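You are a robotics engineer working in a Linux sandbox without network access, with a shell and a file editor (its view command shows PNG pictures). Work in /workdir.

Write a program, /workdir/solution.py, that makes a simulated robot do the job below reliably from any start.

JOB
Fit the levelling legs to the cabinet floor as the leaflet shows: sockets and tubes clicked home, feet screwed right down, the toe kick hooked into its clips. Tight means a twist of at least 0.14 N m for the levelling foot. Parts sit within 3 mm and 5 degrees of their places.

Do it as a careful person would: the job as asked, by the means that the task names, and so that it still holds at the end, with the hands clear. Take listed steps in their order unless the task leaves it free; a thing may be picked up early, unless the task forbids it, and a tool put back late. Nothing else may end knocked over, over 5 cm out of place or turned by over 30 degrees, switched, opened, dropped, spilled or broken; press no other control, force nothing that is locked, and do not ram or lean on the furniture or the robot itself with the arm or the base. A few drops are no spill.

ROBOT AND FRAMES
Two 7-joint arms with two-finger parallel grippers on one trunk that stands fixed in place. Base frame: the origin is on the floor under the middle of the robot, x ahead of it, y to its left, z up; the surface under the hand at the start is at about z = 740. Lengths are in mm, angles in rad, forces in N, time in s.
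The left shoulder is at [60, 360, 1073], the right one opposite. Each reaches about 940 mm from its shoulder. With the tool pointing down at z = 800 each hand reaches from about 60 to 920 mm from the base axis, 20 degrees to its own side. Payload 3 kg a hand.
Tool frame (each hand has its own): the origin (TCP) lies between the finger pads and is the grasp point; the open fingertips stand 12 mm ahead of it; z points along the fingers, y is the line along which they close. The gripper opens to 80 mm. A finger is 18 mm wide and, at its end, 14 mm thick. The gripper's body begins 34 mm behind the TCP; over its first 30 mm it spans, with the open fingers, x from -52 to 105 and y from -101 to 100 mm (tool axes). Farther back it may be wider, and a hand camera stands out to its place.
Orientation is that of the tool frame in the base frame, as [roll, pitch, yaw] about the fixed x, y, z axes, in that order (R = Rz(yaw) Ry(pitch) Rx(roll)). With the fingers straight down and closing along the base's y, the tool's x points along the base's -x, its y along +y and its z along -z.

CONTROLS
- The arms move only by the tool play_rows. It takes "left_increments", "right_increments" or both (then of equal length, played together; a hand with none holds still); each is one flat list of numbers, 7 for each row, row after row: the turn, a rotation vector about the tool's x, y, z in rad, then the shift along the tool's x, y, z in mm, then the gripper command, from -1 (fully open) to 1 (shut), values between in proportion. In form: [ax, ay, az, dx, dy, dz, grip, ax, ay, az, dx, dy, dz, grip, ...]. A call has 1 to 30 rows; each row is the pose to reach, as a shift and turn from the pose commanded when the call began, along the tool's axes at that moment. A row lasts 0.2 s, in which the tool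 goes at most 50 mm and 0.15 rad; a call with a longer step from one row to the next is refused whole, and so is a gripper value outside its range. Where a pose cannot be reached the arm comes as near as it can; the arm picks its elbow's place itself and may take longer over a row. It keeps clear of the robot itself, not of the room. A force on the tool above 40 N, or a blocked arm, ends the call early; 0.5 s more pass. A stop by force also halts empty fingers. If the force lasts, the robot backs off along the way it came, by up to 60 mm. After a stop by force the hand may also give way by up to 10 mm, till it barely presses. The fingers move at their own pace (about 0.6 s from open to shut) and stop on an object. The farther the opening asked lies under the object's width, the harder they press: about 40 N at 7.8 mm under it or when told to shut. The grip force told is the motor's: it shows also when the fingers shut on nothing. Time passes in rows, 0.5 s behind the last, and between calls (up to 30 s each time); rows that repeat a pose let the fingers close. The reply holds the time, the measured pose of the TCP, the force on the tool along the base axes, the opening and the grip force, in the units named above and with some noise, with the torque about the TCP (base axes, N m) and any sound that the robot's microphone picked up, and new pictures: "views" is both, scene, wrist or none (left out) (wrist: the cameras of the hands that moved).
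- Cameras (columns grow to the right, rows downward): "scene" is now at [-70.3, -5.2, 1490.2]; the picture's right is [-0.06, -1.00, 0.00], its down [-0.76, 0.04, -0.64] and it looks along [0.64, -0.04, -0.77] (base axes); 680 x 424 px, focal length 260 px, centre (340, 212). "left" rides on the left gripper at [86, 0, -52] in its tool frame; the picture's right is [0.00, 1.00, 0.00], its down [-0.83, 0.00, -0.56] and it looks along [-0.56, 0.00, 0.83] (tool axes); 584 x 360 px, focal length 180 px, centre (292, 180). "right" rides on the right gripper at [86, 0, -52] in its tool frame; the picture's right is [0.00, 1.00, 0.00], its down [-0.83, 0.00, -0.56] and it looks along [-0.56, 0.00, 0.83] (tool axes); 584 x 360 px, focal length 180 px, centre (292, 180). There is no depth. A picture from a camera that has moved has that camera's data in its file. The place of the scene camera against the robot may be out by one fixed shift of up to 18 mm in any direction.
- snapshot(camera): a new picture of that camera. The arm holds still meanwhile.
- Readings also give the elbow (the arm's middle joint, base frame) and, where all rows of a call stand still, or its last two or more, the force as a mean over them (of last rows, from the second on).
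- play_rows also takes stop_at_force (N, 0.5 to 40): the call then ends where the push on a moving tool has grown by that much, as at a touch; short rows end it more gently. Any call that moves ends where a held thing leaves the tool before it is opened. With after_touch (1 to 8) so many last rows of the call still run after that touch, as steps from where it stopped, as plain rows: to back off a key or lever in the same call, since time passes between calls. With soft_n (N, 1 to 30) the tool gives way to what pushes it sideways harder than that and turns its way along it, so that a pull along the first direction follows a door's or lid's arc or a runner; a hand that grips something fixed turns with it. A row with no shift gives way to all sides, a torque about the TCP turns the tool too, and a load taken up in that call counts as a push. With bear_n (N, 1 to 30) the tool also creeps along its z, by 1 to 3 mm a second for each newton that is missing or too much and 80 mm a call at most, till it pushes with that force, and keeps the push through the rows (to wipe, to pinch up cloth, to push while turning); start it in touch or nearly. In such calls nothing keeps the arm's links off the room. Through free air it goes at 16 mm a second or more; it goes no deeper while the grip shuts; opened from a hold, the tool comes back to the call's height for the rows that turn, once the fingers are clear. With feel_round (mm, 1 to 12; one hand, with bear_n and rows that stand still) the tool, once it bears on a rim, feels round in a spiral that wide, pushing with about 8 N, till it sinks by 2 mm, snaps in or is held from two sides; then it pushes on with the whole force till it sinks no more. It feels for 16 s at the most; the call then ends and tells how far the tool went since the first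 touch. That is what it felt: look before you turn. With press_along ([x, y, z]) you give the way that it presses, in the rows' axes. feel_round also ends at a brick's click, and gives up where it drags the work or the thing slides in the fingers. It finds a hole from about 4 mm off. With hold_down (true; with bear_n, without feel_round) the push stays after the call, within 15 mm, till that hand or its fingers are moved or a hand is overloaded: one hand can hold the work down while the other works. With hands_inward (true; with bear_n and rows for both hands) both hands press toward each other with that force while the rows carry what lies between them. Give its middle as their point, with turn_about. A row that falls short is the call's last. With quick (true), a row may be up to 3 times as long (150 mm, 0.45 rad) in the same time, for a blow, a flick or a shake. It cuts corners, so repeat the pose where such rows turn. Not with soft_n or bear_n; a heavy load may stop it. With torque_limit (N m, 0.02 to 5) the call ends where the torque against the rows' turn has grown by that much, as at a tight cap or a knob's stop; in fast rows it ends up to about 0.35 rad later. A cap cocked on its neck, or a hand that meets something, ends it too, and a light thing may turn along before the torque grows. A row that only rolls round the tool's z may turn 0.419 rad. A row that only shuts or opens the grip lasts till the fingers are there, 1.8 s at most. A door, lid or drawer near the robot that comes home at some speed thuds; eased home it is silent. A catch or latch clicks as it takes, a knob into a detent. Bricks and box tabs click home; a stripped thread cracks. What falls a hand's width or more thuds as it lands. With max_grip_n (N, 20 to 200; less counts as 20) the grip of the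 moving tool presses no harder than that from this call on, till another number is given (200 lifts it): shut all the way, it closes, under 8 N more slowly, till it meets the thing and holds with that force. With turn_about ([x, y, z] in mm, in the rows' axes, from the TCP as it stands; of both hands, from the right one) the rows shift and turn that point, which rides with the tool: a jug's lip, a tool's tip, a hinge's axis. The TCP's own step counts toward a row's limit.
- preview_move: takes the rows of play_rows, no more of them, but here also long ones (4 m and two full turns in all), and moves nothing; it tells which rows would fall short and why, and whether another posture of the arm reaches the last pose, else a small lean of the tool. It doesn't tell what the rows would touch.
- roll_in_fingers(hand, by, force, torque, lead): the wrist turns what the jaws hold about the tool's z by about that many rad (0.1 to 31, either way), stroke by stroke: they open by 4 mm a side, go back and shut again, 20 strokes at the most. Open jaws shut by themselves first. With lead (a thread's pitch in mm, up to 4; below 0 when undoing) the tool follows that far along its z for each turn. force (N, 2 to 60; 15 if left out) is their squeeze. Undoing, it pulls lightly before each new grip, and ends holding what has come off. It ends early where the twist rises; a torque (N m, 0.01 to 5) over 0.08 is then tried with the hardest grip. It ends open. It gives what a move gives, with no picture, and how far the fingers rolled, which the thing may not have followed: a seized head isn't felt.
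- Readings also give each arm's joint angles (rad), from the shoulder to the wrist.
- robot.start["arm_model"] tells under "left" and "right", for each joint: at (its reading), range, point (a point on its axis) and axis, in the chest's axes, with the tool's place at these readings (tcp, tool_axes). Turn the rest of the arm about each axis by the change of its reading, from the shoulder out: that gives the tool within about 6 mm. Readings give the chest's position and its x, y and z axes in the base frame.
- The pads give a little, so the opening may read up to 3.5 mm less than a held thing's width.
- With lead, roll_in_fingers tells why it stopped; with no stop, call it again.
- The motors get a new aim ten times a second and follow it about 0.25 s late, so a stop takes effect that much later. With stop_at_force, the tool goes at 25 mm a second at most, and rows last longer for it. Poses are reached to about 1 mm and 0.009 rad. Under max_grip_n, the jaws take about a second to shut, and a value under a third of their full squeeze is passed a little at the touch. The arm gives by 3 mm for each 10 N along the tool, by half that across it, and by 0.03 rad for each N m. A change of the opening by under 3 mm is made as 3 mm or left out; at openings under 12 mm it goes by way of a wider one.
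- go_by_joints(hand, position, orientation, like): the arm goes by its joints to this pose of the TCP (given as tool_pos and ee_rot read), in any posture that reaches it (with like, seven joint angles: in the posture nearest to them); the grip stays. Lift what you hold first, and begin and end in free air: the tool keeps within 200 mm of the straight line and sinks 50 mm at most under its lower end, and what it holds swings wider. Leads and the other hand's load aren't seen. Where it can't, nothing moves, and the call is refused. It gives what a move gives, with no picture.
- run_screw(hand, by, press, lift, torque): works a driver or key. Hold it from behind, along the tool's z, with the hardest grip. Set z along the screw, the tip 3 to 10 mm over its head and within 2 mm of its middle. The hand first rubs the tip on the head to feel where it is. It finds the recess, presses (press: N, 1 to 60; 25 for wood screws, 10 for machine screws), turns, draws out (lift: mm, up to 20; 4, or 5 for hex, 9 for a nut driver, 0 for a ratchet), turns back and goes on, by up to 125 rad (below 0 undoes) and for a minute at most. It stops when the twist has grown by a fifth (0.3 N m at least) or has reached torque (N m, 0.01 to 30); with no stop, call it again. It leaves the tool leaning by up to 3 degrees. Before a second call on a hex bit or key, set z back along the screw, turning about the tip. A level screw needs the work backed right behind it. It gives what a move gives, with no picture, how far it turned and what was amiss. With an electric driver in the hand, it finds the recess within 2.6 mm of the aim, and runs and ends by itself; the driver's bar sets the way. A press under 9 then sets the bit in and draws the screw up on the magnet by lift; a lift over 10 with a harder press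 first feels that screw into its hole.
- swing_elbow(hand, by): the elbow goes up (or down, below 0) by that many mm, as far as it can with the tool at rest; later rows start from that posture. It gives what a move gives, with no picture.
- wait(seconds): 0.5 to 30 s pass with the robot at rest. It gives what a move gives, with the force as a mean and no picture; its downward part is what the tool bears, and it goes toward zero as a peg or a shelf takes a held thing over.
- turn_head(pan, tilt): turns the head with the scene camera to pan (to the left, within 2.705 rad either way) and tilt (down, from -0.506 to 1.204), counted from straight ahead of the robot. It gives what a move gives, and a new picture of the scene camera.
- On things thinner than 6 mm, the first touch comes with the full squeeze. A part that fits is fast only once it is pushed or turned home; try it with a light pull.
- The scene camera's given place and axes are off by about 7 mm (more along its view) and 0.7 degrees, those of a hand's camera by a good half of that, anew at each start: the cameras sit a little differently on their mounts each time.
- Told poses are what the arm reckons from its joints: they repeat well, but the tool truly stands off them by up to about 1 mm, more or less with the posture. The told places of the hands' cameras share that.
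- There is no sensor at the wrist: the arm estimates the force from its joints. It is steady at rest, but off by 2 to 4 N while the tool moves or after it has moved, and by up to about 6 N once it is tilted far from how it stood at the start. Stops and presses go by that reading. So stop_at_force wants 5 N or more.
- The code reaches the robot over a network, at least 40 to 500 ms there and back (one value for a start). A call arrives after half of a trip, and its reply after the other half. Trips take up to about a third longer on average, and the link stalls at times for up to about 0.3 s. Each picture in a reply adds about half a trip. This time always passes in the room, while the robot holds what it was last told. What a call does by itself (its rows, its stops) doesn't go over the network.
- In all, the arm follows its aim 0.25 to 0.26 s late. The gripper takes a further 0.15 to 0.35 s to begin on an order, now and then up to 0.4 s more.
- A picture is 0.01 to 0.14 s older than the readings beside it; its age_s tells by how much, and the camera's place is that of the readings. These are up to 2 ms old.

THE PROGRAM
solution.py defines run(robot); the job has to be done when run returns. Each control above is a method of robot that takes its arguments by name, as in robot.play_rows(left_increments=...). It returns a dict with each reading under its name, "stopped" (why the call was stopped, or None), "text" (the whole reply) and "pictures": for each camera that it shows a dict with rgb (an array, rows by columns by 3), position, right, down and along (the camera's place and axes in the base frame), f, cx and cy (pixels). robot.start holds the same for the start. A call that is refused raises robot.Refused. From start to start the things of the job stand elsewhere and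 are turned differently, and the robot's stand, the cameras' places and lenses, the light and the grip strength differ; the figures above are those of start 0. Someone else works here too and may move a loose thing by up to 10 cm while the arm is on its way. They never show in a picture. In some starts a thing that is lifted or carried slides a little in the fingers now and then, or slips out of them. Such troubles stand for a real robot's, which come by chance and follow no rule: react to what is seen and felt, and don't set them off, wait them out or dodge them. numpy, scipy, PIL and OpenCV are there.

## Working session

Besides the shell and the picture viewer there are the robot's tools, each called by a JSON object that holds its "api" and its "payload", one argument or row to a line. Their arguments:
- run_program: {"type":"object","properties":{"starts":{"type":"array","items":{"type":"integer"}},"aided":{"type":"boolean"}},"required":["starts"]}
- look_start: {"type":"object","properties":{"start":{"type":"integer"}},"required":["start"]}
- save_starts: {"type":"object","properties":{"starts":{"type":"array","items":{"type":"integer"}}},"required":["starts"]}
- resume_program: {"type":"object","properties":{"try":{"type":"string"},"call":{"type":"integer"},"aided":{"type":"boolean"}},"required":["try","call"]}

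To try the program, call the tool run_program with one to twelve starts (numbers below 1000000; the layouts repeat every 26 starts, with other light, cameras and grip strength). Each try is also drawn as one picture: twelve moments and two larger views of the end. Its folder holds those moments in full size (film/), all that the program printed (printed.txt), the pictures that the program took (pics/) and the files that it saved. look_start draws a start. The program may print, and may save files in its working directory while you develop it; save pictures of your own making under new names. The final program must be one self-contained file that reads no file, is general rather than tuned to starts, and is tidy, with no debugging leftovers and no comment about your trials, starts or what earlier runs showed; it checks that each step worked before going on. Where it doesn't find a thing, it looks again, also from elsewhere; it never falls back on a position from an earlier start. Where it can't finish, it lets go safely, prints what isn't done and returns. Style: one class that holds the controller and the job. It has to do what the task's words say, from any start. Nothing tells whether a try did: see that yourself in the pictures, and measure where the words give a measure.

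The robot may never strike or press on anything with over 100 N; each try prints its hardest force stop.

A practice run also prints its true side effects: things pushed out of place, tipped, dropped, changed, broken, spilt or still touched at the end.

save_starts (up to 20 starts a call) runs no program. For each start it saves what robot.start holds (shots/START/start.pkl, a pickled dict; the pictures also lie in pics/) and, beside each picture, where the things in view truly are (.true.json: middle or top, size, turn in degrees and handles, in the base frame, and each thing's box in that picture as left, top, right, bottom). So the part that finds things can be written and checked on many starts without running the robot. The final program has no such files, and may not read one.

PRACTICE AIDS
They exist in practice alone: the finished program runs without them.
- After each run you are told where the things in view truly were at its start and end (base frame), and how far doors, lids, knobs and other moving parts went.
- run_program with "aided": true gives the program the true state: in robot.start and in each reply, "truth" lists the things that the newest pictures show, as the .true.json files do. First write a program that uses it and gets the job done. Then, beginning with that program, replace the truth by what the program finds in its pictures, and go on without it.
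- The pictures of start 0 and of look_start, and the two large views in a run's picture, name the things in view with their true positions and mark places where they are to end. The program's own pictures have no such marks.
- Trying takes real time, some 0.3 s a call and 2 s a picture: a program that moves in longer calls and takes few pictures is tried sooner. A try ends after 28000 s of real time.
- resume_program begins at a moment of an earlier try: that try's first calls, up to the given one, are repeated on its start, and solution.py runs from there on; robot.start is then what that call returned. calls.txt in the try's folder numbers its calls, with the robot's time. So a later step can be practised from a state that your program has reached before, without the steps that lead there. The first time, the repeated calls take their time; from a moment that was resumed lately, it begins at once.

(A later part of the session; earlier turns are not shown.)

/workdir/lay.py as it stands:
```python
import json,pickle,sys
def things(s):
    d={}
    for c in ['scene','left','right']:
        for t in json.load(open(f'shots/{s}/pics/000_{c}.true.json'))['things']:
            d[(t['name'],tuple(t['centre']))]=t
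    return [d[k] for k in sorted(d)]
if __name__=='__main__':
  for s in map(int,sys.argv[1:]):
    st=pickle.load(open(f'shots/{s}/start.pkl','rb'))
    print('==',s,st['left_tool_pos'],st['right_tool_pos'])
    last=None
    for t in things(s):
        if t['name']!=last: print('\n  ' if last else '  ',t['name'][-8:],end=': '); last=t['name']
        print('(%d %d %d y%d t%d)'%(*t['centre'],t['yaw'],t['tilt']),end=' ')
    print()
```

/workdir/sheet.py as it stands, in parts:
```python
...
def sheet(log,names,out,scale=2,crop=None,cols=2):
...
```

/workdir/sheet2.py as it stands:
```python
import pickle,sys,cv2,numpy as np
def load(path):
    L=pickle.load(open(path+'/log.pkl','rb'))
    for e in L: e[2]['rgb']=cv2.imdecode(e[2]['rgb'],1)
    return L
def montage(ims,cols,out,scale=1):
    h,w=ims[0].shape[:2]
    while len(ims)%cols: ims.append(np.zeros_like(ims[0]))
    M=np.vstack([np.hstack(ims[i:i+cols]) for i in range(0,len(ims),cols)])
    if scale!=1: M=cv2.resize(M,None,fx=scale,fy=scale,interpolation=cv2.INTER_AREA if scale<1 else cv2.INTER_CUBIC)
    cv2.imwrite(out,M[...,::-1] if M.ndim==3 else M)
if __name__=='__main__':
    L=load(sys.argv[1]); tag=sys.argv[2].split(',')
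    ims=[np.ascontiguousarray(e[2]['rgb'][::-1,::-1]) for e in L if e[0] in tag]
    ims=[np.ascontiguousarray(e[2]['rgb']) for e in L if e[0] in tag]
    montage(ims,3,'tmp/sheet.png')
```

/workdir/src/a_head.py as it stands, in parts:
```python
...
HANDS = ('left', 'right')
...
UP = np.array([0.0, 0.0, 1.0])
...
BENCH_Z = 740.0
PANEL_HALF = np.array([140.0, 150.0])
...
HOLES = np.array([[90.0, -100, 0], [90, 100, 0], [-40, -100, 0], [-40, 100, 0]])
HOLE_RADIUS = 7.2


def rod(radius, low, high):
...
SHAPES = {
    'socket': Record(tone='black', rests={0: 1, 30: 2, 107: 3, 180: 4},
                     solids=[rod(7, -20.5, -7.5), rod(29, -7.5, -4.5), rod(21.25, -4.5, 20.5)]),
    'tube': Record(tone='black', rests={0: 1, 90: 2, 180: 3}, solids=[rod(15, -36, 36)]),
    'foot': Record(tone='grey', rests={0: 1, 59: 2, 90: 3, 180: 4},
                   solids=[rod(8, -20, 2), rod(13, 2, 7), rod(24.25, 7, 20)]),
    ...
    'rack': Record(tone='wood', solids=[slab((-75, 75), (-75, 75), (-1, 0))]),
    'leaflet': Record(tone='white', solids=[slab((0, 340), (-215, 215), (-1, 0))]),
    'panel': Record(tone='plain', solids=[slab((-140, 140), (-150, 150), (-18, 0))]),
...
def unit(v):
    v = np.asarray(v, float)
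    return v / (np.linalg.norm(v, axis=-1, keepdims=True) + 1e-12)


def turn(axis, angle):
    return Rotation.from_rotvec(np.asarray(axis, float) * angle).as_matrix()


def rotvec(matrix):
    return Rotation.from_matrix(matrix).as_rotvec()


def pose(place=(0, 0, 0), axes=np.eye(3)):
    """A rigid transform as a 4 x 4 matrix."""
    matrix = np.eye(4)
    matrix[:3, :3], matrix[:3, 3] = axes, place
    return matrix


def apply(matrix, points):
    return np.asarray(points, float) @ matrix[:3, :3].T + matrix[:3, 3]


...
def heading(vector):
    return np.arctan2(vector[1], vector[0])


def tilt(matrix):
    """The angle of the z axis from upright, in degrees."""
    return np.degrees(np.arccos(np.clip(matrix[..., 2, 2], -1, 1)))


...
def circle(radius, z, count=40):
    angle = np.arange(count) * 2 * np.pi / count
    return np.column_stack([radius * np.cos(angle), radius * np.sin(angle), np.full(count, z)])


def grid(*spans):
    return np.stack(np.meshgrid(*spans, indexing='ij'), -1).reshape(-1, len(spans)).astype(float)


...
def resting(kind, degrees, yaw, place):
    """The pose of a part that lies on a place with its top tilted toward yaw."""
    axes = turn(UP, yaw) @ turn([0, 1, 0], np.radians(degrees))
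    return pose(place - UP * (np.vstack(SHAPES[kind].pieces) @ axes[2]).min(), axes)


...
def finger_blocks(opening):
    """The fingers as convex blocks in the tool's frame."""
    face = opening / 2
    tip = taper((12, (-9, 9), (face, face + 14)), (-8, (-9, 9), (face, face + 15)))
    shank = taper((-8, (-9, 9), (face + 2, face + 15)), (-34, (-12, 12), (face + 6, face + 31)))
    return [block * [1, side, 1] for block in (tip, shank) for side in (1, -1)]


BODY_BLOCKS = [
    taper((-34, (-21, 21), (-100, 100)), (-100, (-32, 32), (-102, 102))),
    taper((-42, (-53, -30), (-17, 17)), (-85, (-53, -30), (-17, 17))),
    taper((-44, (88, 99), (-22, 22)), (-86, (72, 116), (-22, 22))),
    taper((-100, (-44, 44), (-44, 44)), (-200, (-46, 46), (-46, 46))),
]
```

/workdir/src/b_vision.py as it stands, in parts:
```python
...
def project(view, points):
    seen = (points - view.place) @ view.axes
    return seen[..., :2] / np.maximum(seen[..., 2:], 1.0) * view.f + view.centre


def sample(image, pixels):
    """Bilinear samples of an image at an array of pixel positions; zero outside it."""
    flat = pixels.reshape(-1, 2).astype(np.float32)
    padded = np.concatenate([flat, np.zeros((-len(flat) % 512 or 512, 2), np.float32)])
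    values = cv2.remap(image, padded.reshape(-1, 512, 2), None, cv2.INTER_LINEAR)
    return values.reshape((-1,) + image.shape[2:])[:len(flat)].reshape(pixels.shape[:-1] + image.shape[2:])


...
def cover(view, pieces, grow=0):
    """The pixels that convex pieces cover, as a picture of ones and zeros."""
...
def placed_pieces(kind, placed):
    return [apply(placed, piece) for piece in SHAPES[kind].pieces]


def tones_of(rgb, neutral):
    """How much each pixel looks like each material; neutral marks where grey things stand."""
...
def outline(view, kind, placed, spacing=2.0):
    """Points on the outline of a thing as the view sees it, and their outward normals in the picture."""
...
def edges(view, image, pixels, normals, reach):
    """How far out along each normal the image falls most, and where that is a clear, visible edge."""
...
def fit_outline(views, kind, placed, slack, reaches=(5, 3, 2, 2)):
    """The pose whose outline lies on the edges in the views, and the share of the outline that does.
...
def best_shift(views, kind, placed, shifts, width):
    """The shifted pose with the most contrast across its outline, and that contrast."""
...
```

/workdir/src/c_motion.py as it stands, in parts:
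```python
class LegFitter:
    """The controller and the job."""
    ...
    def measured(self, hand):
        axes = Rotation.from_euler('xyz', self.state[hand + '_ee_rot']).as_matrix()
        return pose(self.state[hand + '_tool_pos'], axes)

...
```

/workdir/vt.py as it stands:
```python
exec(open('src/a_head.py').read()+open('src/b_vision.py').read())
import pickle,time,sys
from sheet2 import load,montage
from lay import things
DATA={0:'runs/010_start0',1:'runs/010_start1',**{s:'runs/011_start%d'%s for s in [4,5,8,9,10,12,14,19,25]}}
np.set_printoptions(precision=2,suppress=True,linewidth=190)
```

View /workdir/tmp/sheet.png

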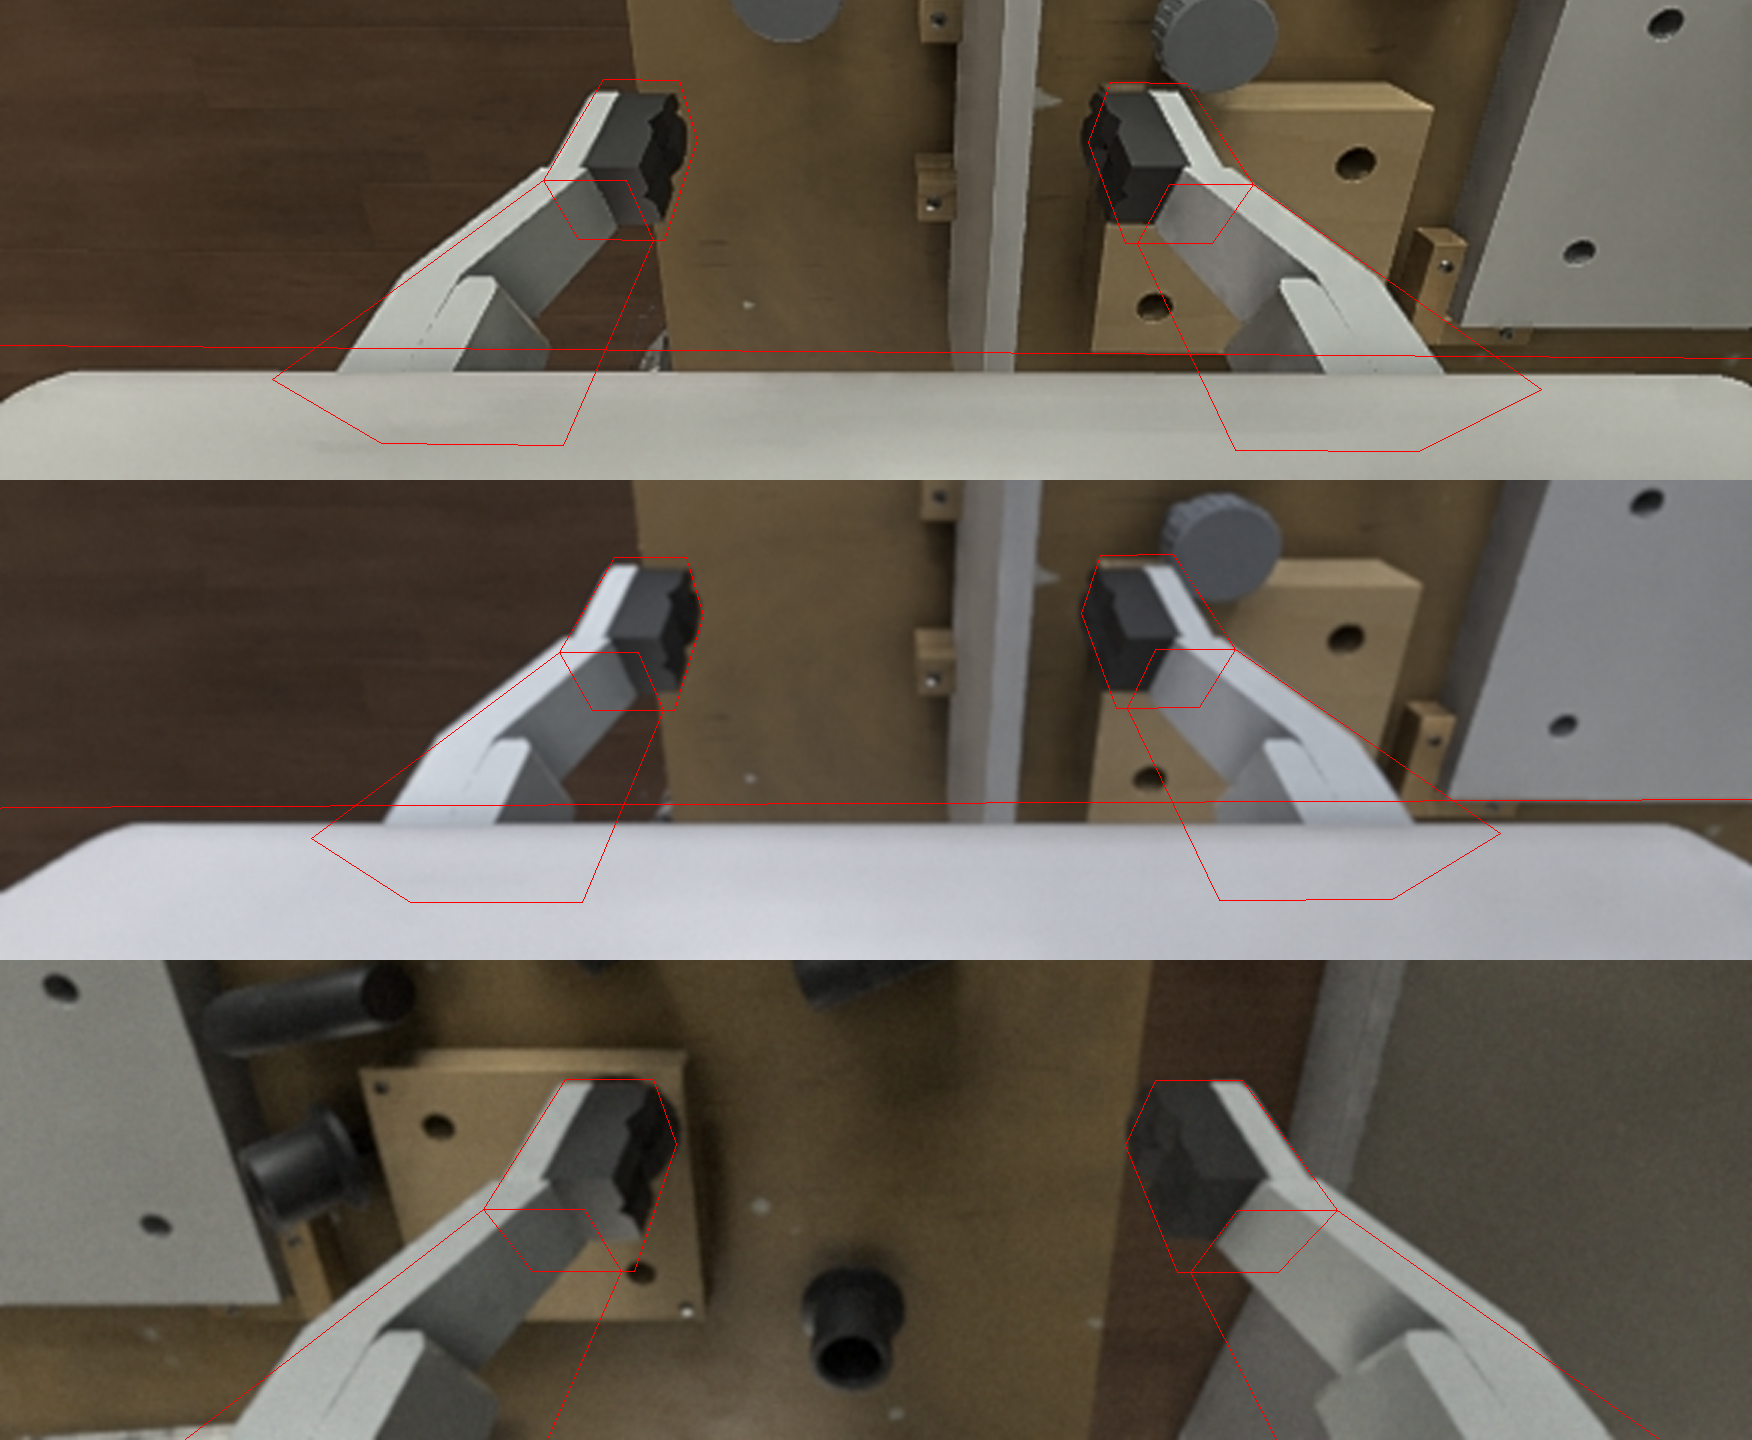

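```bash
cd /workdir; cat >> src/b_vision.py <<'E'


def aim_view(view, mount):
    """Set the view's true place and axes from the told ones and the error of the camera's mount."""
    view.place = view.told[:3, 3] + view.told[:3, :3] @ mount[:3]
    view.axes = view.told[:3, :3] @ turn(mount[3:], 1)


def panel_marks(panel):
    """Points on the rims of the holes and the panel's edges, and neighbours along and outward."""
    rim, run = circle(1, 0, 20), np.linspace(-0.95, 0.95, 25)[:, None]
    points, outward = [hole + HOLE_RADIUS * rim for hole in HOLES], [-rim] * 4
    for side in circle(1, 0, 4):
        points.append((side + run * np.cross(UP, side)) * [*PANEL_HALF, 0])
        outward.append(np.tile(side, (len(run), 1)))
    points, outward = np.vstack(points), np.vstack(outward)
    return [apply(panel, points + 0.1 * step) for step in (0, np.cross(UP, outward), outward)]


def fit_panel(views, panel, mount, mount_slack, reaches):
    """The panel's pose and the camera's mount that agree best with the views, and the share of edges that fit."""
    def level(values):
        return pose(values[:3], turn(UP, values[3]))

    def misses(values, found):
        points = panel_marks(level(values))[0]
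        parts = [(values - start) / slack]
        for view, (pixels, normals, clear) in zip(views, found):
            aim_view(view, values[4:])
            parts.append(((project(view, points[clear]) - pixels[clear]) * normals[clear]).sum(1))
        return np.concatenate(parts)

    start = np.concatenate([panel[:3, 3], [heading(panel[:3, 0])], mount])
    slack = np.concatenate([[30, 30, 3 if mount_slack > 0.5 else 0.02, 0.3], mount_slack * np.repeat([8, 0.01], 3)])
    values = start
    for reach in reaches:
        found = []
        for view in views:
            aim_view(view, values[4:])
            pixels, along, outward = (project(view, points) for points in panel_marks(level(values)))
            normals = unit((along - pixels)[:, ::-1] * [1, -1])
            normals *= np.sign(((outward - pixels) * normals).sum(1, keepdims=True))
            offset, clear = edges(view, view.rgb[..., 2].copy(), pixels, normals, reach)
            found.append((pixels + normals * offset[:, None], normals, clear))
        result = least_squares(misses, values, args=(found,), loss='cauchy', f_scale=0.15 * reach, x_scale=slack)
        values = result.x
    return level(values), values[4:], np.mean(abs(misses(values, found)) < 0.7)
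E
cat > src/d_see.py <<'E'
    # ------------------------------------------------------------------------ looking

    def view_of(self, hand, picture):
        """A picture with the camera's corrected geometry, the panel as its white and the hand masked."""
        axes = Rotation.from_matrix(np.column_stack([picture[key] for key in ('right', 'down', 'along')]))
        view = Record(hand=hand, told=pose(picture['position'], axes.as_matrix()), f=picture['f'],
                      centre=np.array([picture['cx'], picture['cy']]) - 0.5, tool=self.measured(hand),
                      width=self.state[hand + '_width'], raw=picture['rgb'].astype(np.float32))
        return self.develop(view)

    def develop(self, view):
        aim_view(view, self.mount[view.hand])
        view.rgb = cv2.GaussianBlur(view.raw, (0, 0), 0.6) / self.white[view.hand].astype(np.float32)
        own = [apply(view.tool, block) for block in finger_blocks(view.width) + BODY_BLOCKS[:1]]
        view.visible = 1 - cover(view, own, 3)
        neutral = [piece for thing in self.fixtures if thing.kind != 'rack'
                   for piece in placed_pieces(thing.kind, thing.pose)]
        view.tones = tones_of(view.rgb, cover(view, neutral, 2))
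        view.marks = {name: np.dstack([tone * view.visible, view.visible]) for name, tone in view.tones.items()}
        return view
E
cat >> vt.py <<'E'
exec(open('src/c_motion.py').read()+open('src/d_see.py').read())
class Fake:
    def __init__(s,n): s.start=pickle.load(open(f'shots/{n}/start.pkl','rb'))
def mk(S,e):
    h=e[1]; S.state=dict(S.state); S.state[h+'_tool_pos']=e[4][:3,3]; S.state[h+'_ee_rot']=Rotation.from_matrix(e[4][:3,:3]).as_euler('xyz'); S.state[h+'_width']=e[5]
    return S.view_of(h,e[2])
E
cat > v3.py <<'E'
exec(open('vt.py').read())
out={}
for s,path in DATA.items():
    L=load(path); c=np.array([t for t in things(s) if 'panel' in t['name']][0]['centre'])+[0,0,9]
    S=LegFitter(Fake(s)); S.fixtures=[]
    for h in HANDS:
        t0=time.time()
        E=[e for e in L if e[1]==h]; vs=[mk(S,e) for e in E]
        P,con=best_shift(vs[:1],'panel',pose([635,0,758]),grid(np.arange(-150,151,8),np.arange(-300,301,8),[0]),6)
        pts=apply(P,grid(np.arange(-80,81,20),np.arange(-70,71,20),[0]))
        S.white[h]=np.median(np.concatenate([sample(v.raw,project(v,pts)) for v in vs[1:-4]]),0)
        vs=[S.develop(v) for v in vs]
        P1,m1,sh1=fit_panel(vs[1:-4],P,np.zeros(6),1,(10,6,3,2))
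        P2,m2,sh2=fit_panel(vs,P1,m1,1,(2,2))
        print(s,h,P[:3,3]-c,round(con,2),'|',P1[:3,3]-c,'%.4f %.2f'%(P1[1,0],sh1),'|',P2[:3,3]-c,'%.4f %.2f'%(P2[1,0],sh2),m2[:3],m2[3:]*1e3,'%.1fs'%(time.time()-t0))
        out[s,h]=(P2,m2,S.white[h])
pickle.dump(out,open('tmp/cal2.pkl','wb'))
E
python3 v3.py
```

```text
0 left [3. 6. 0.] 0.58 | [ 1.03  0.03 -0.79] 0.0025 0.93 | [ 0.98  0.06 -0.52] 0.0000 0.91 [-0.35 -0.04  1.28] [-3.32 -6.21  3.  ] 0.6s
0 right [ 3. -2.  0.] 0.48 | [ 1.24  0.39 -0.54] -0.0046 0.98 | [ 1.07  0.38 -0.27] 0.0017 0.96 [-0.22  1.17  5.24] [ 5.18 -1.28  2.78] 0.6s
1 left [1. 6. 0.] 0.54 | [-1.35 -0.57 -0.61] 0.0023 0.95 | [-1.43 -0.56 -0.38] -0.0009 0.93 [-3.74  0.55  9.27] [ 0.15 -1.64  2.63] 0.5s
1 right [-7. -2.  0.] 0.67 | [-1.95 -0.15 -1.39] 0.0040 0.97 | [-1.86 -0.15 -1.29] -0.0000 0.97 [1.14 1.7  2.38] [-1.94  0.99 -0.82] 0.4s
4 left [ 3. 10.  0.] 0.74 | [ 0.2   0.16 -0.97] 0.0070 0.96 | [ 0.09  0.14 -0.85] 0.0025 0.92 [-6.6   0.96 -0.63] [  8.99 -10.85   5.47] 0.4s
4 right [3. 2. 0.] 0.73 | [ 0.99 -1.67 -0.06] 0.0075 0.96 | [ 1.13 -1.73 -0.33] -0.0000 0.95 [-1.07  1.31 -4.67] [-0.63 -6.65  5.57] 0.4s
5 left [3. 2. 0.] 0.67 | [-1.63  0.37 -1.16] -0.0011 0.96 | [-1.6   0.38 -1.01] 0.0002 0.94 [ 3.13 -2.87 -5.28] [-5.49  3.37 -2.11] 0.4s
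5 right [3. 2. 0.] 0.76 | [-1.95  0.3  -0.39] -0.0007 0.99 | [-1.99  0.3  -0.19] 0.0003 0.98 [-1.34 -0.88 -6.55] [ 5.39 -0.1  -2.95] 0.5s
8 left [3. 8. 0.] 0.45 | [ 0.15  1.04 -0.7 ] -0.0036 0.97 | [ 0.24  1.02 -0.46] -0.0004 0.96 [-1.24 -0.22  6.24] [ 6.26  0.61 -3.37] 0.4s
8 right [3. 0. 0.] 0.69 | [ 0.08  0.38 -0.34] 0.0025 0.99 | [ 0.14  0.39 -0.11] -0.0001 0.96 [ 3.63 -1.52 -0.43] [-3.79 -2.13 -1.13] 0.4s
9 left [3. 4. 0.] 0.75 | [-0.82  0.89 -1.34] 0.0053 0.96 | [-0.95  0.88 -1.1 ] 0.0006 0.95 [-3.34 -0.28 -0.26] [0.16 4.88 4.  ] 0.4s
9 right [ 3. -4.  0.] 0.62 | [-1.18  0.72 -1.01] 0.0041 0.97 | [-1.12  0.72 -0.81] -0.0003 0.95 [-0.49 -0.59  3.58] [-3.35  5.8  -0.31] 0.4s
10 left [ 1. -2.  0.] 0.75 | [ 0.33  0.51 -0.51] -0.0024 0.97 | [ 0.38  0.54 -0.51] -0.0004 0.97 [ 2.61  2.06 -1.87] [ 1.8   4.52 -3.21] 0.4s
10 right [ 1. -2.  0.] 0.69 | [ 0.13  1.2  -1.41] -0.0013 0.94 | [ 0.08  1.2  -1.2 ] 0.0004 0.95 [-0.79 -3.5  -6.32] [-4.58  4.11  2.45] 0.4s
12 left [1. 4. 0.] 0.73 | [-1.17 -0.08 -1.65] -0.0014 0.99 | [-1.14  0.22 -0.32] -0.0008 0.98 [-1.72 -2.35  4.76] [-4.66 -4.61 -4.31] 0.3s
12 right [1. 4. 0.] 0.74 | [-0.45  1.98 -0.39] -0.0010 0.97 | [-0.48  2.   -0.29] 0.0011 0.95 [ 1.46 -1.02 -1.64] [ 1.01 -1.51 -2.2 ] 0.4s
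14 left [-5. -6.  0.] 0.44 | [-0.11 -1.48  0.1 ] -0.0012 0.96 | [-0.11 -1.48 -0.  ] -0.0008 0.94 [-2.26  0.5   7.45] [-1.25  2.33  1.63] 0.4s
14 right [ 3. -6.  0.] 0.67 | [ 0.32 -1.78 -0.79] -0.0037 0.97 | [ 0.26 -1.8  -0.63] -0.0014 0.95 [ 3.4  -4.6  -0.79] [-1.13 -2.58 -3.5 ] 0.4s
19 left [3. 6. 0.] 0.48 | [-0.03 -1.06 -1.04] -0.0037 0.96 | [ 0.02 -1.05 -0.85] -0.0009 0.95 [-1.29 -1.46  6.77] [ 2.55  3.13 -3.83] 0.4s
19 right [ 3. -2.  0.] 0.62 | [ 0.62 -1.13 -1.57] -0.0035 0.97 | [ 0.55 -1.17 -1.24] -0.0006 0.95 [ -2.95   1.15 -14.39] [ 1.27  1.09 -1.57] 0.4s
25 left [-5.  4.  0.] 0.75 | [ 0.81  1.28 -1.01] -0.0006 0.96 | [ 0.84  1.28 -0.91] 0.0011 0.95 [ 0.51  1.92 -0.27] [-5.16 -3.34  3.26] 0.4s
25 right [ 3. -4.  0.] 0.73 | [ 0.04  0.35 -0.13] 0.0073 0.93 | [ 0.18  0.33 -0.01] 0.0004 0.88 [-1.34  0.58 -7.61] [ 3.12  3.2  -3.35] 0.4s
```

```bash
cd /workdir; cat >> vt.py <<'E'
def setup(s):
    L=load(DATA[s]); C=pickle.load(open('tmp/cal2.pkl','rb'))
    c=np.array([t for t in things(s) if 'panel' in t['name']][0]['centre'])+[0,0,9]
    S=LegFitter(Fake(s)); S.fixtures=[Record(kind='panel',pose=pose(c))]; V={}
    for h in HANDS:
        P,S.mount[h],S.white[h]=C[s,h]; V[h]=[]
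        for e in L:
            if e[1]==h:
                d=c-P[:3,3]; e[2]['position']=e[2]['position']+d; e[4][:3,3]+=d; V[h].append(mk(S,e))
    return S,V,c
def draw(v,items,z=1):
    im=cv2.resize(np.clip(v.rgb*150,0,255).astype(np.uint8),None,fx=z,fy=z,interpolation=cv2.INTER_CUBIC)
    for k,p in items:
        for u in project(v,outline(v,k,p,2.0 if z>1 else 3)[0]):
            if abs(u).max()<2000: cv2.circle(im,tuple(np.round((u+.5)*z-.5).astype(int).tolist()),0,(0,255,0),-1)
    return im
E
cat > v4.py <<'E'
exec(open('vt.py').read())
ims=[]
for s in DATA:
    S,V,c=setup(s); t0=time.time(); items=[]; print(s,end=' ')
    for h,at in(('left',[75,300,2]),('right',[75,-280,7])):
        P,con=best_shift(V[h][-4:],'rack',pose(c+at),grid(np.arange(-40,41,4),np.arange(-40,41,4),[0]),4)
        P,sh=fit_outline(V[h][-4:],'rack',P,[5,5,5,.001,.001,.05]); items.append(('rack',P))
        print('rack',(P[:3,3]-c).round(1),'%.2f %.2f'%(con,sh),end=' ')
    P,con=best_shift(V['right'][-4:],'kick',pose(c+[0,-420,33]),grid(np.arange(-80,81,5),np.arange(-80,81,4),[0]),4)
    P,sh=fit_outline(V['right'][-4:],'kick',P,[5,5,5,.05,.05,.05]); items.append(('kick',P))
    print('kick',(P[:3,3]-c).round(1),rotvec(P[:3,:3])*1e3,'%.2f %.2f'%(con,sh),end=' ')
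    vs=[V['left'][0],V['right'][0],V['left'][-3],V['left'][-2],V['right'][-3],V['right'][-2]]
    P,con=max((best_shift(vs,'leaflet',pose(c+[255,0,-18],turn(UP,y)@turn([0,1,0],-.9)),grid(np.arange(-60,61,10),np.arange(-300,301,15),[0]),10) for y in np.arange(-.2,.21,.05)),key=lambda r:r[1])
    P,sh=fit_outline(V['left']+V['right'],'leaflet',P,[10,10,10,.05,.05,.05],(12,8,5,3,2)); items.append(('leaflet',P))
    print('leaf',(P[:3,3]-c).round(1),Rotation.from_matrix(P[:3,:3]).as_euler('xyz'),'%.2f %.2f'%(con,sh),'%.1fs'%(time.time()-t0))
    if s in(0,9,12,25): ims+=[draw(v,items) for v in (V['left'][0],V['left'][-3],V['right'][-2])]
montage(ims,3,'tmp/sheet.png')
E
python3 v4.py
```

```text
0 rack [ 74.8 299.9   0.9] 0.31 0.72 rack [  75.4 -280.     7.1] 0.40 0.82 kick [   5.5 -425.3   32.5] [-2.9  -2.42  1.97] 0.65 0.92 leaf [270.4  76.8 -21.9] [-0.07 -1.04  0.01] 0.64 0.84 0.8s
1 rack [ 75.2 299.8   0.9] 0.31 0.74 rack [  75.2 -279.8    7.1] 0.42 0.93 kick [   5.1 -425.2   32.8] [-3.53  1.43  1.13] 0.64 0.93 leaf [ 274.5 -135.5  -17.6] [ 0.02 -1.05  0.08] 0.44 0.88 0.8s
4 rack [ 74.5 299.6   0.8] 0.15 0.40 rack [  75.2 -280.2    6.7] 0.44 0.88 kick [   4.8 -425.7   32.2] [-1.63 -0.26 -0.13] 0.67 0.90 leaf [248.7  61.  -17.2] [-0.02 -1.04 -0.02] 0.58 0.90 0.7s
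5 rack [ 75.  299.9   0.9] 0.27 0.80 rack [  75.  -279.8    6.9] 0.39 0.76 kick [   5.  -425.1   32.4] [-5.06  0.13  1.1 ] 0.68 0.90 leaf [245.9   1.6 -17. ] [-0.02 -1.05 -0.03] 0.56 0.78 0.8s
8 rack [ 75.1 299.7   1.2] 0.38 0.80 rack [  74.9 -279.9    7.1] 0.44 0.89 kick [   4.6 -424.8   33. ] [-1.81 -0.27 -0.64] 0.71 0.91 leaf [256.5  70.3 -16.6] [-0.02 -1.05 -0.07] 0.60 0.88 0.8s
9 rack [ 75.3 299.9   1. ] 0.33 0.80 rack [  75.  -279.6    6.9] 0.32 0.76 kick [   4.5 -424.9   32.9] [-3.27  1.95  0.15] 0.74 0.92 leaf [273.7 140.  -18.1] [-0.03 -1.05 -0.09] 0.53 0.91 0.9s
10 rack [ 75.  299.8   1. ] 0.32 0.74 rack [  75.5 -279.8    6.9] 0.39 0.78 kick [   5.5 -425.    32.7] [-1.77  0.49  1.39] 0.71 0.88 leaf [265.8   3.8 -17.5] [-0.02 -1.05 -0.09] 0.57 0.79 0.8s
12 rack [ 75.7 299.9   0.7] 0.21 0.60 rack [  75.3 -280.     7. ] 0.41 0.85 kick [   5.  -425.2   32.6] [-5.96 -1.08  1.2 ] 0.61 0.79 leaf [266.7  47.9 -18.2] [-0.01 -1.06  0.09] 0.61 0.79 0.8s
14 rack [ 75.2 299.8   0.8] 0.14 0.46 rack [  74.9 -279.8    7. ] 0.47 0.95 kick [   4.4 -424.7   32.9] [-1.12  1.23 -1.25] 0.68 0.88 leaf [264.6 108.5 -17.9] [-0.03 -1.05 -0.12] 0.49 0.85 0.8s
19 rack [ 75.4 299.7   0.9] 0.28 0.71 rack [  75.  -279.6    6.8] 0.37 0.82 kick [   4.6 -424.6   32.5] [-6.73  1.32  0.84] 0.72 0.91 leaf [260.4 115.7 -20.4] [-0.05 -1.05 -0.12] 0.48 0.85 0.8s
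25 rack [ 74.9 300.    0.9] 0.22 0.69 rack [  75.  -279.5    6.8] 0.37 0.77 kick [   4.4 -424.5   32.5] [-7.16 -1.43  1.16] 0.67 0.87 leaf [267.8 -84.6 -16.7] [ 0.02 -1.05  0.08] 0.62 0.89 0.7s
```

View /workdir/tmp/sheet.png

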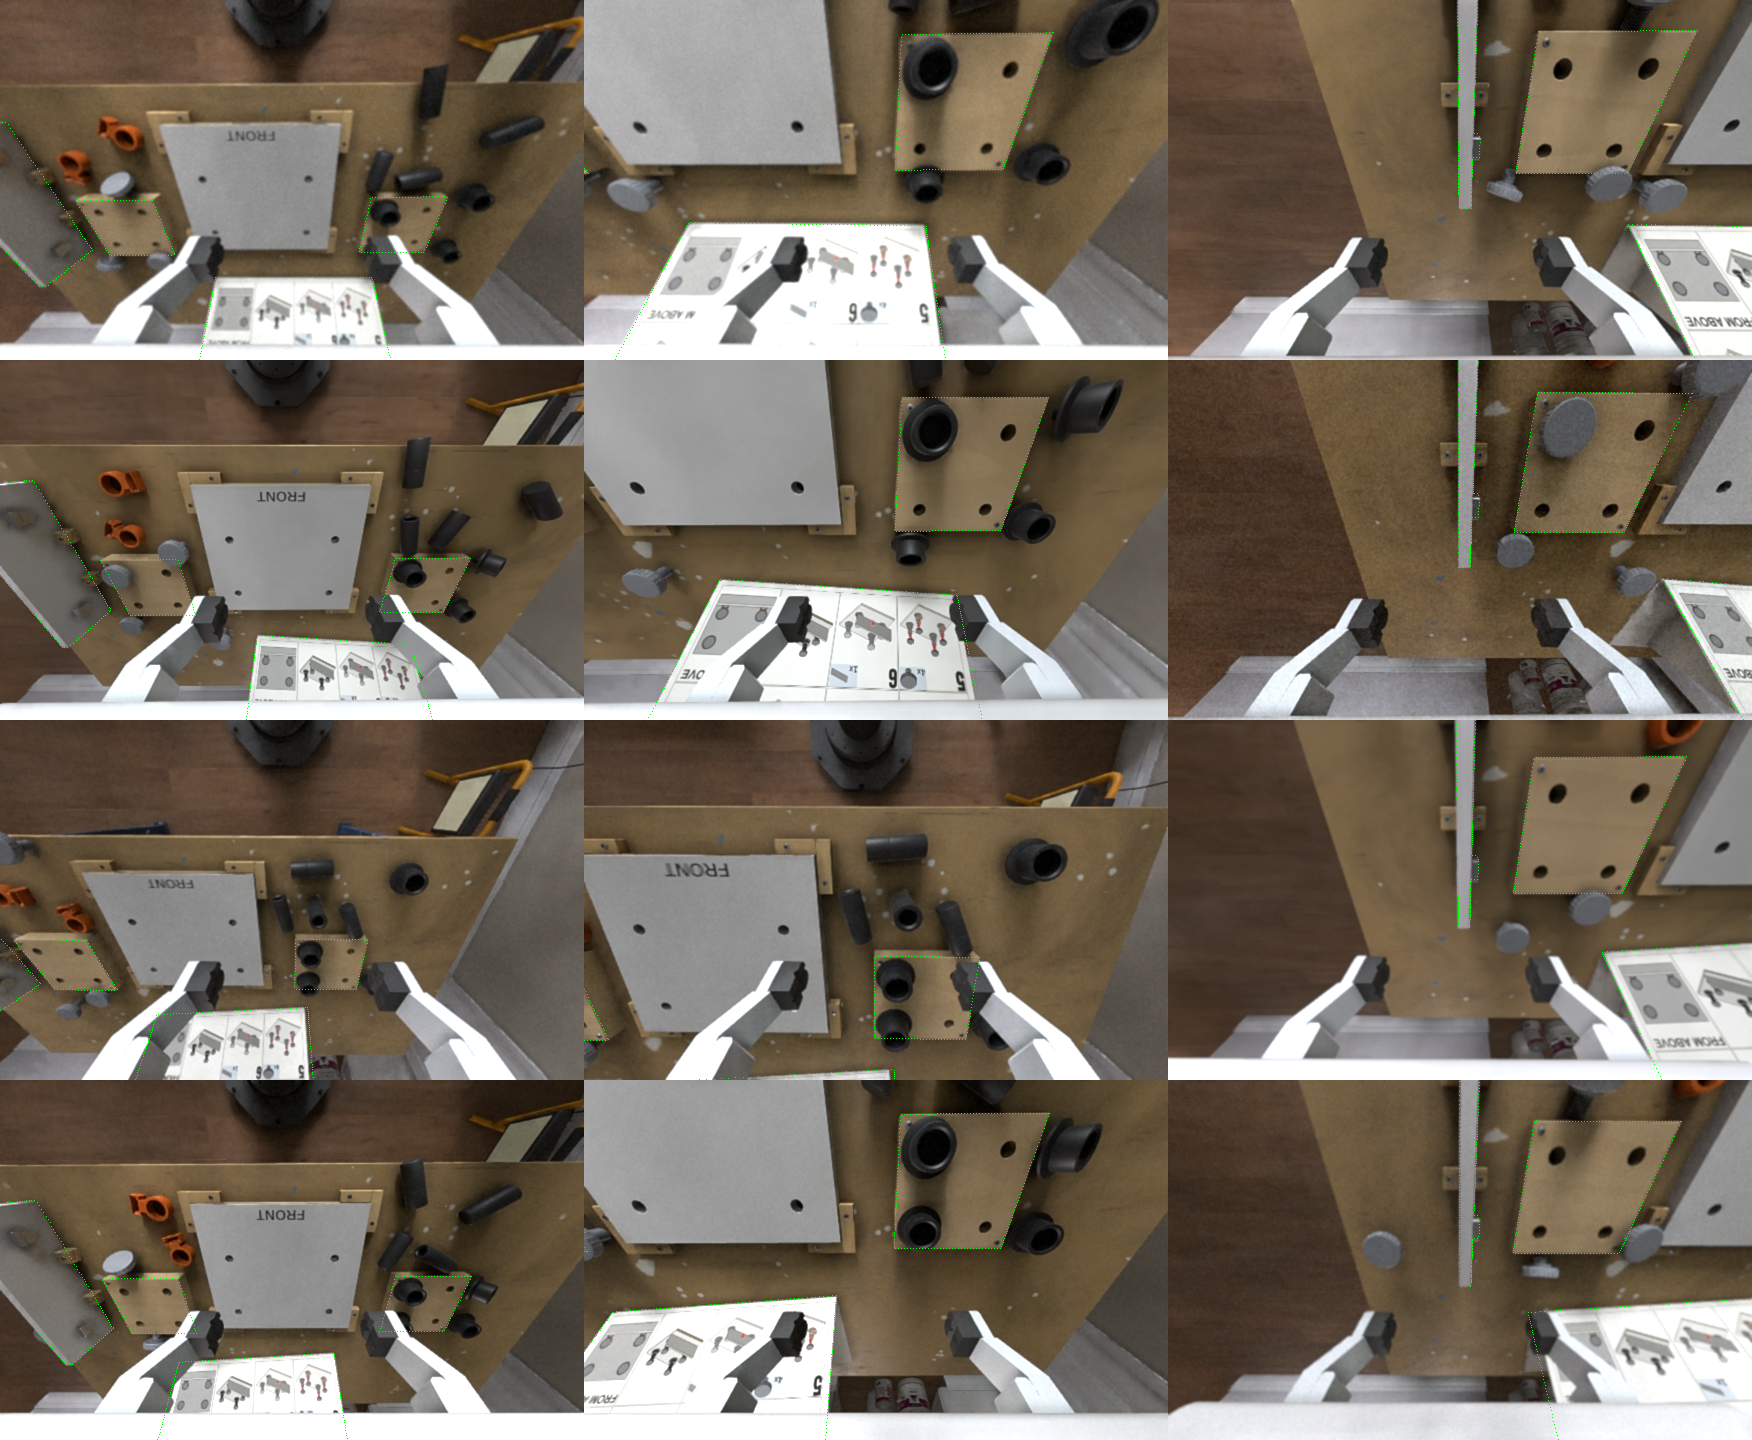

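```bash
cd /workdir; sed -i "s/slab((0, 340), (-215, 215), (-1, 0))/slab((0, 320), (-211, 211), (-1, 0))/" src/a_head.py
cat >> src/b_vision.py <<'E'


def best_views(views, place, count):
    """The views that show the most of the space round a place, from nearest."""
    def worth(view):
        shown = sample(view.visible, project(view, place + np.vstack([circle(30, 0, 12), circle(12, 0, 6)]))).mean()
        return (shown - 0.4) / np.linalg.norm(place - view.place)

    return [view for view in sorted(views, key=worth, reverse=True)[:count] if worth(view) > 0]


def blobs(views, tone, low, high):
    """Places between two corners of the bench where all views agree that there is a material."""
    xs, ys = np.arange(low[0], high[0], 4.0), np.arange(low[1], high[1], 4.0)
    evidence = np.zeros((len(xs), len(ys)), np.float32)
    for level in (BENCH_Z + 15, BENCH_Z + 33, BENCH_Z + 50):
        marks = sum(sample(view.marks[tone], project(view, grid(xs, ys, [level]))) for view in views)
        share = (marks[:, 0] / (marks[:, 1] + 0.2)).reshape(evidence.shape)
        evidence = np.maximum(evidence, cv2.GaussianBlur(share, (0, 0), 1.6))
    found = []
    while evidence.max() > 0.5 and len(found) < 24:
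        i, k = np.unravel_index(evidence.argmax(), evidence.shape)
        found.append(np.array([xs[i], ys[k], BENCH_Z]))
        cv2.circle(evidence, (int(k), int(i)), 9, 0, -1)
    return found


def filled(views, kind, placed, taken=()):
    """How much of a part's picture has its material and is not explained by the parts taken."""
    good = area = 0.0
    for view in views:
        mask = cover(view, placed_pieces(kind, placed)) * view.visible
        others = cover(view, [piece for part in taken for piece in placed_pieces(part.kind, part.pose)])
        good += (mask * (1 - others) * view.tones[SHAPES[kind].tone]).sum()
        area += mask.sum()
    return good / (area + 1)


def guesses_at(views, kind, place):
    """The best fits of a kind of part, lying in any way near a place."""
    shifts = grid(np.arange(-20, 21, 5), np.arange(-20, 21, 5), [1, 8, 20])
    rough = []
    for rest in SHAPES[kind].rests:
        if kind == 'tube' and rest == 180:
            continue
        span = np.pi if kind == 'tube' else 2 * np.pi
        yaws = [0] if rest % 180 == 0 and kind != 'clip' else np.arange(0, span - 0.01, np.pi / 6)
        rough += [best_shift(views[:3], kind, resting(kind, rest, yaw, place), shifts, 4) for yaw in yaws]
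    rough = sorted(rough, key=lambda entry: -entry[1])[:3]
    slack = [20, 20, 20] + ([0.02, 0.02, 0.5] if kind == 'clip' else [0.5, 0.5, 0.001])
    fits = [fit_outline(views, kind, placed, slack, (6, 5, 4, 3, 2, 2)) for placed, contrast in rough if contrast > 0.25]
    return [Record(kind=kind, pose=placed, score=share * filled(views, kind, placed), views=views)
            for placed, share in fits]


def find_parts(views, tone, low, high, known=()):
    """The parts of one material between two corners of the bench, other than the known ones."""
    guesses = []
    for place in blobs(views, tone, low, high):
        if all(np.linalg.norm((place - part.pose[:3, 3])[:2]) > 24 for part in known):
            for kind in [kind for kind in NEEDED if SHAPES[kind].tone == tone]:
                guesses += guesses_at(best_views(views, place + 20 * UP, 4), kind, place)
    found = []
    for guess in sorted(guesses, key=lambda guess: -guess.score):
        taken = [part for part in [*known, *found] if part.kind in NEEDED and SHAPES[part.kind].tone == tone]
        if guess.score > 0.3 and filled(guess.views, guess.kind, guess.pose, taken) > 0.45:
            found.append(guess)
    return found
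E
python3 - <<'E'
s=open('/workdir/src/a_head.py').read()
s=s.replace("HOLE_RADIUS = 7.2\n","HOLE_RADIUS = 7.2\nNEEDED = {'socket': 4, 'tube': 4, 'clip': 2, 'foot': 4}\n")
open('/workdir/src/a_head.py','w').write(s)
E
cat >> vt.py <<'E'
def fixtures(S,V,c):
    P,con=best_shift(V['right'][-4:],'kick',pose(c+[0,-420,33]),grid(np.arange(-80,81,5),np.arange(-80,81,4),[0]),4)
    P,sh=fit_outline(V['right'][-4:],'kick',P,[5,5,5,.05,.05,.05]); S.fixtures.append(Record(kind='kick',pose=P))
    vs=[V['left'][0],V['right'][0],V['left'][-3],V['left'][-2],V['right'][-3],V['right'][-2]]
    P,con=max((best_shift(vs,'leaflet',pose(c+[255,0,-18],turn(UP,y)@turn([0,1,0],-1.047)),grid(np.arange(-60,61,10),np.arange(-300,301,15),[0]),10) for y in np.arange(-.2,.21,.05)),key=lambda r:r[1])
    P,sh=fit_outline(V['left']+V['right'],'leaflet',P,[10,10,10,.05,.05,.05],(12,8,5,3,2)); S.fixtures.append(Record(kind='leaflet',pose=P))
    for v in V['left']+V['right']: S.develop(v)
def centre(p): return apply(p.pose,[10.3,0,0]) if p.kind=='clip' else p.pose[:3,3]
E
cat > v5.py <<'E'
exec(open('vt.py').read())
for s in ([int(a) for a in sys.argv[1:]] or DATA):
    S,V,c=setup(s); fixtures(S,V,c); t0=time.time(); vs=V['left']+V['right']
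    F=[p for tone in('black','orange','grey') for p in find_parts(vs,tone,c[:2]-[220,570],c[:2]+[350,560])]
    T=[t for t in things(s) if any(k in t['name'][-6:] for k in NEEDED)]
    print('==',s,'%.1fs'%(time.time()-t0)); used=set(); errs=[]
    for t in T:
        k=t['name'].split()[-1]; d=[np.linalg.norm(centre(p)-t['centre'])+(0 if p.kind==k else 99) for p in F]; i=int(np.argmin(d))
        if d[i]>15: print('  MISSING',k,t['centre'],t['tilt']); continue
        used.add(i); p=F[i]; dt=tilt(p.pose)-t['tilt']
        dy=(np.degrees(heading(p.pose[:3,0]))-t['yaw']+90+180)%360-180 if k=='clip' else 0
        errs.append('%s%.1f/%.0f/%.2f'%(k[0],d[i],dy if k=='clip' else dt,p.score))
    print('  ',' '.join(errs))
    for i,p in enumerate(F):
        if i not in used: print('  FALSE',p.kind,centre(p),round(tilt(p.pose)),round(p.score,2))
    pickle.dump([(p.kind,p.pose) for p in F+S.fixtures],open('tmp/found%d.pkl'%s,'wb'))
E
python3 v5.py 0 8 9
```

```text
== 0 5.4s
  MISSING foot [588.0, -268.0, 757.0] 59
  MISSING foot [792.0, -161.0, 760.0] 0
   s0.8/2/0.82 s0.9/2/0.71 s1.4/2/0.74 s2.1/7/0.58 t1.7/1/0.42 t0.8/4/0.74 t0.6/-0/0.71 t1.1/5/0.65 f0.9/-0/0.64 f0.5/-0/0.51 c0.7/0/0.66 c0.7/1/0.51
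  FALSE foot [ 808.61 -156.44  757.18] 62 0.31
== 8 5.6s
  MISSING foot [625.0, -573.0, 760.0] 0
   s0.6/1/0.91 s0.7/1/0.86 s0.7/2/0.83 s0.8/1/0.66 t0.9/0/0.72 t0.6/0/0.66 t0.3/0/0.77 t1.2/3/0.82 f0.4/1/0.73 f7.6/11/0.49 f0.6/1/0.83 c1.0/-1/0.68 c0.5/-1/0.56
== 9 5.7s
   s1.1/1/0.73 s0.4/2/0.81 s0.8/1/0.78 s0.9/1/0.65 t0.3/1/0.62 t0.9/2/0.70 t0.8/1/0.76 t0.9/1/0.51 f0.4/2/0.87 f0.5/1/0.78 f0.4/2/0.74 f0.3/2/0.77 c0.2/-1/0.61 c0.4/0/0.71
```

```bash
cd /workdir; cat >> vt.py <<'E'
def crops(vs,at,items,tone,n=4,r=50,z=3):
    a=[];b=[]
    for v in best_views(vs,np.array(at,float),n):
        u=project(v,np.array(at,float)); M=np.array([[1,0,z*r-u[0]*z],[0,1,z*r-u[1]*z]])
        a.append(cv2.warpAffine(draw(v,items,z),M,(2*r*z,2*r*z)))
        t=(np.dstack([v.tones[tone]]*2+[1-v.visible])*255).astype(np.uint8)
        b.append(cv2.warpAffine(cv2.resize(t,None,fx=z,fy=z),M,(2*r*z,2*r*z)))
    pad=[np.zeros((2*r*z,2*r*z,3),np.uint8)]*(n-len(a))
    return a+pad+b+pad
E
cat > v6.py <<'E'
exec(open('vt.py').read())
ims=[]
for s,at,tone in eval(sys.argv[1]):
    S,V,c=setup(s); fixtures(S,V,c); vs=V['left']+V['right']
    ims+=crops(vs,at,[i for i in pickle.load(open('tmp/found%d.pkl'%s,'rb')) if i[0] in NEEDED],tone,r=37)
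montage(ims,8,'tmp/sheet.png')
E
python3 v6.py "[(0,[588,-268,757],'grey'),(0,[792,-161,760],'grey'),(8,[625,-573,760],'grey'),(8,[705,-239,760],'grey'),(0,[424,276,755],'black'),(0,[780,258,761],'black'),(0,[547,-347,749],'orange')]"
```

```text
(no output)
```

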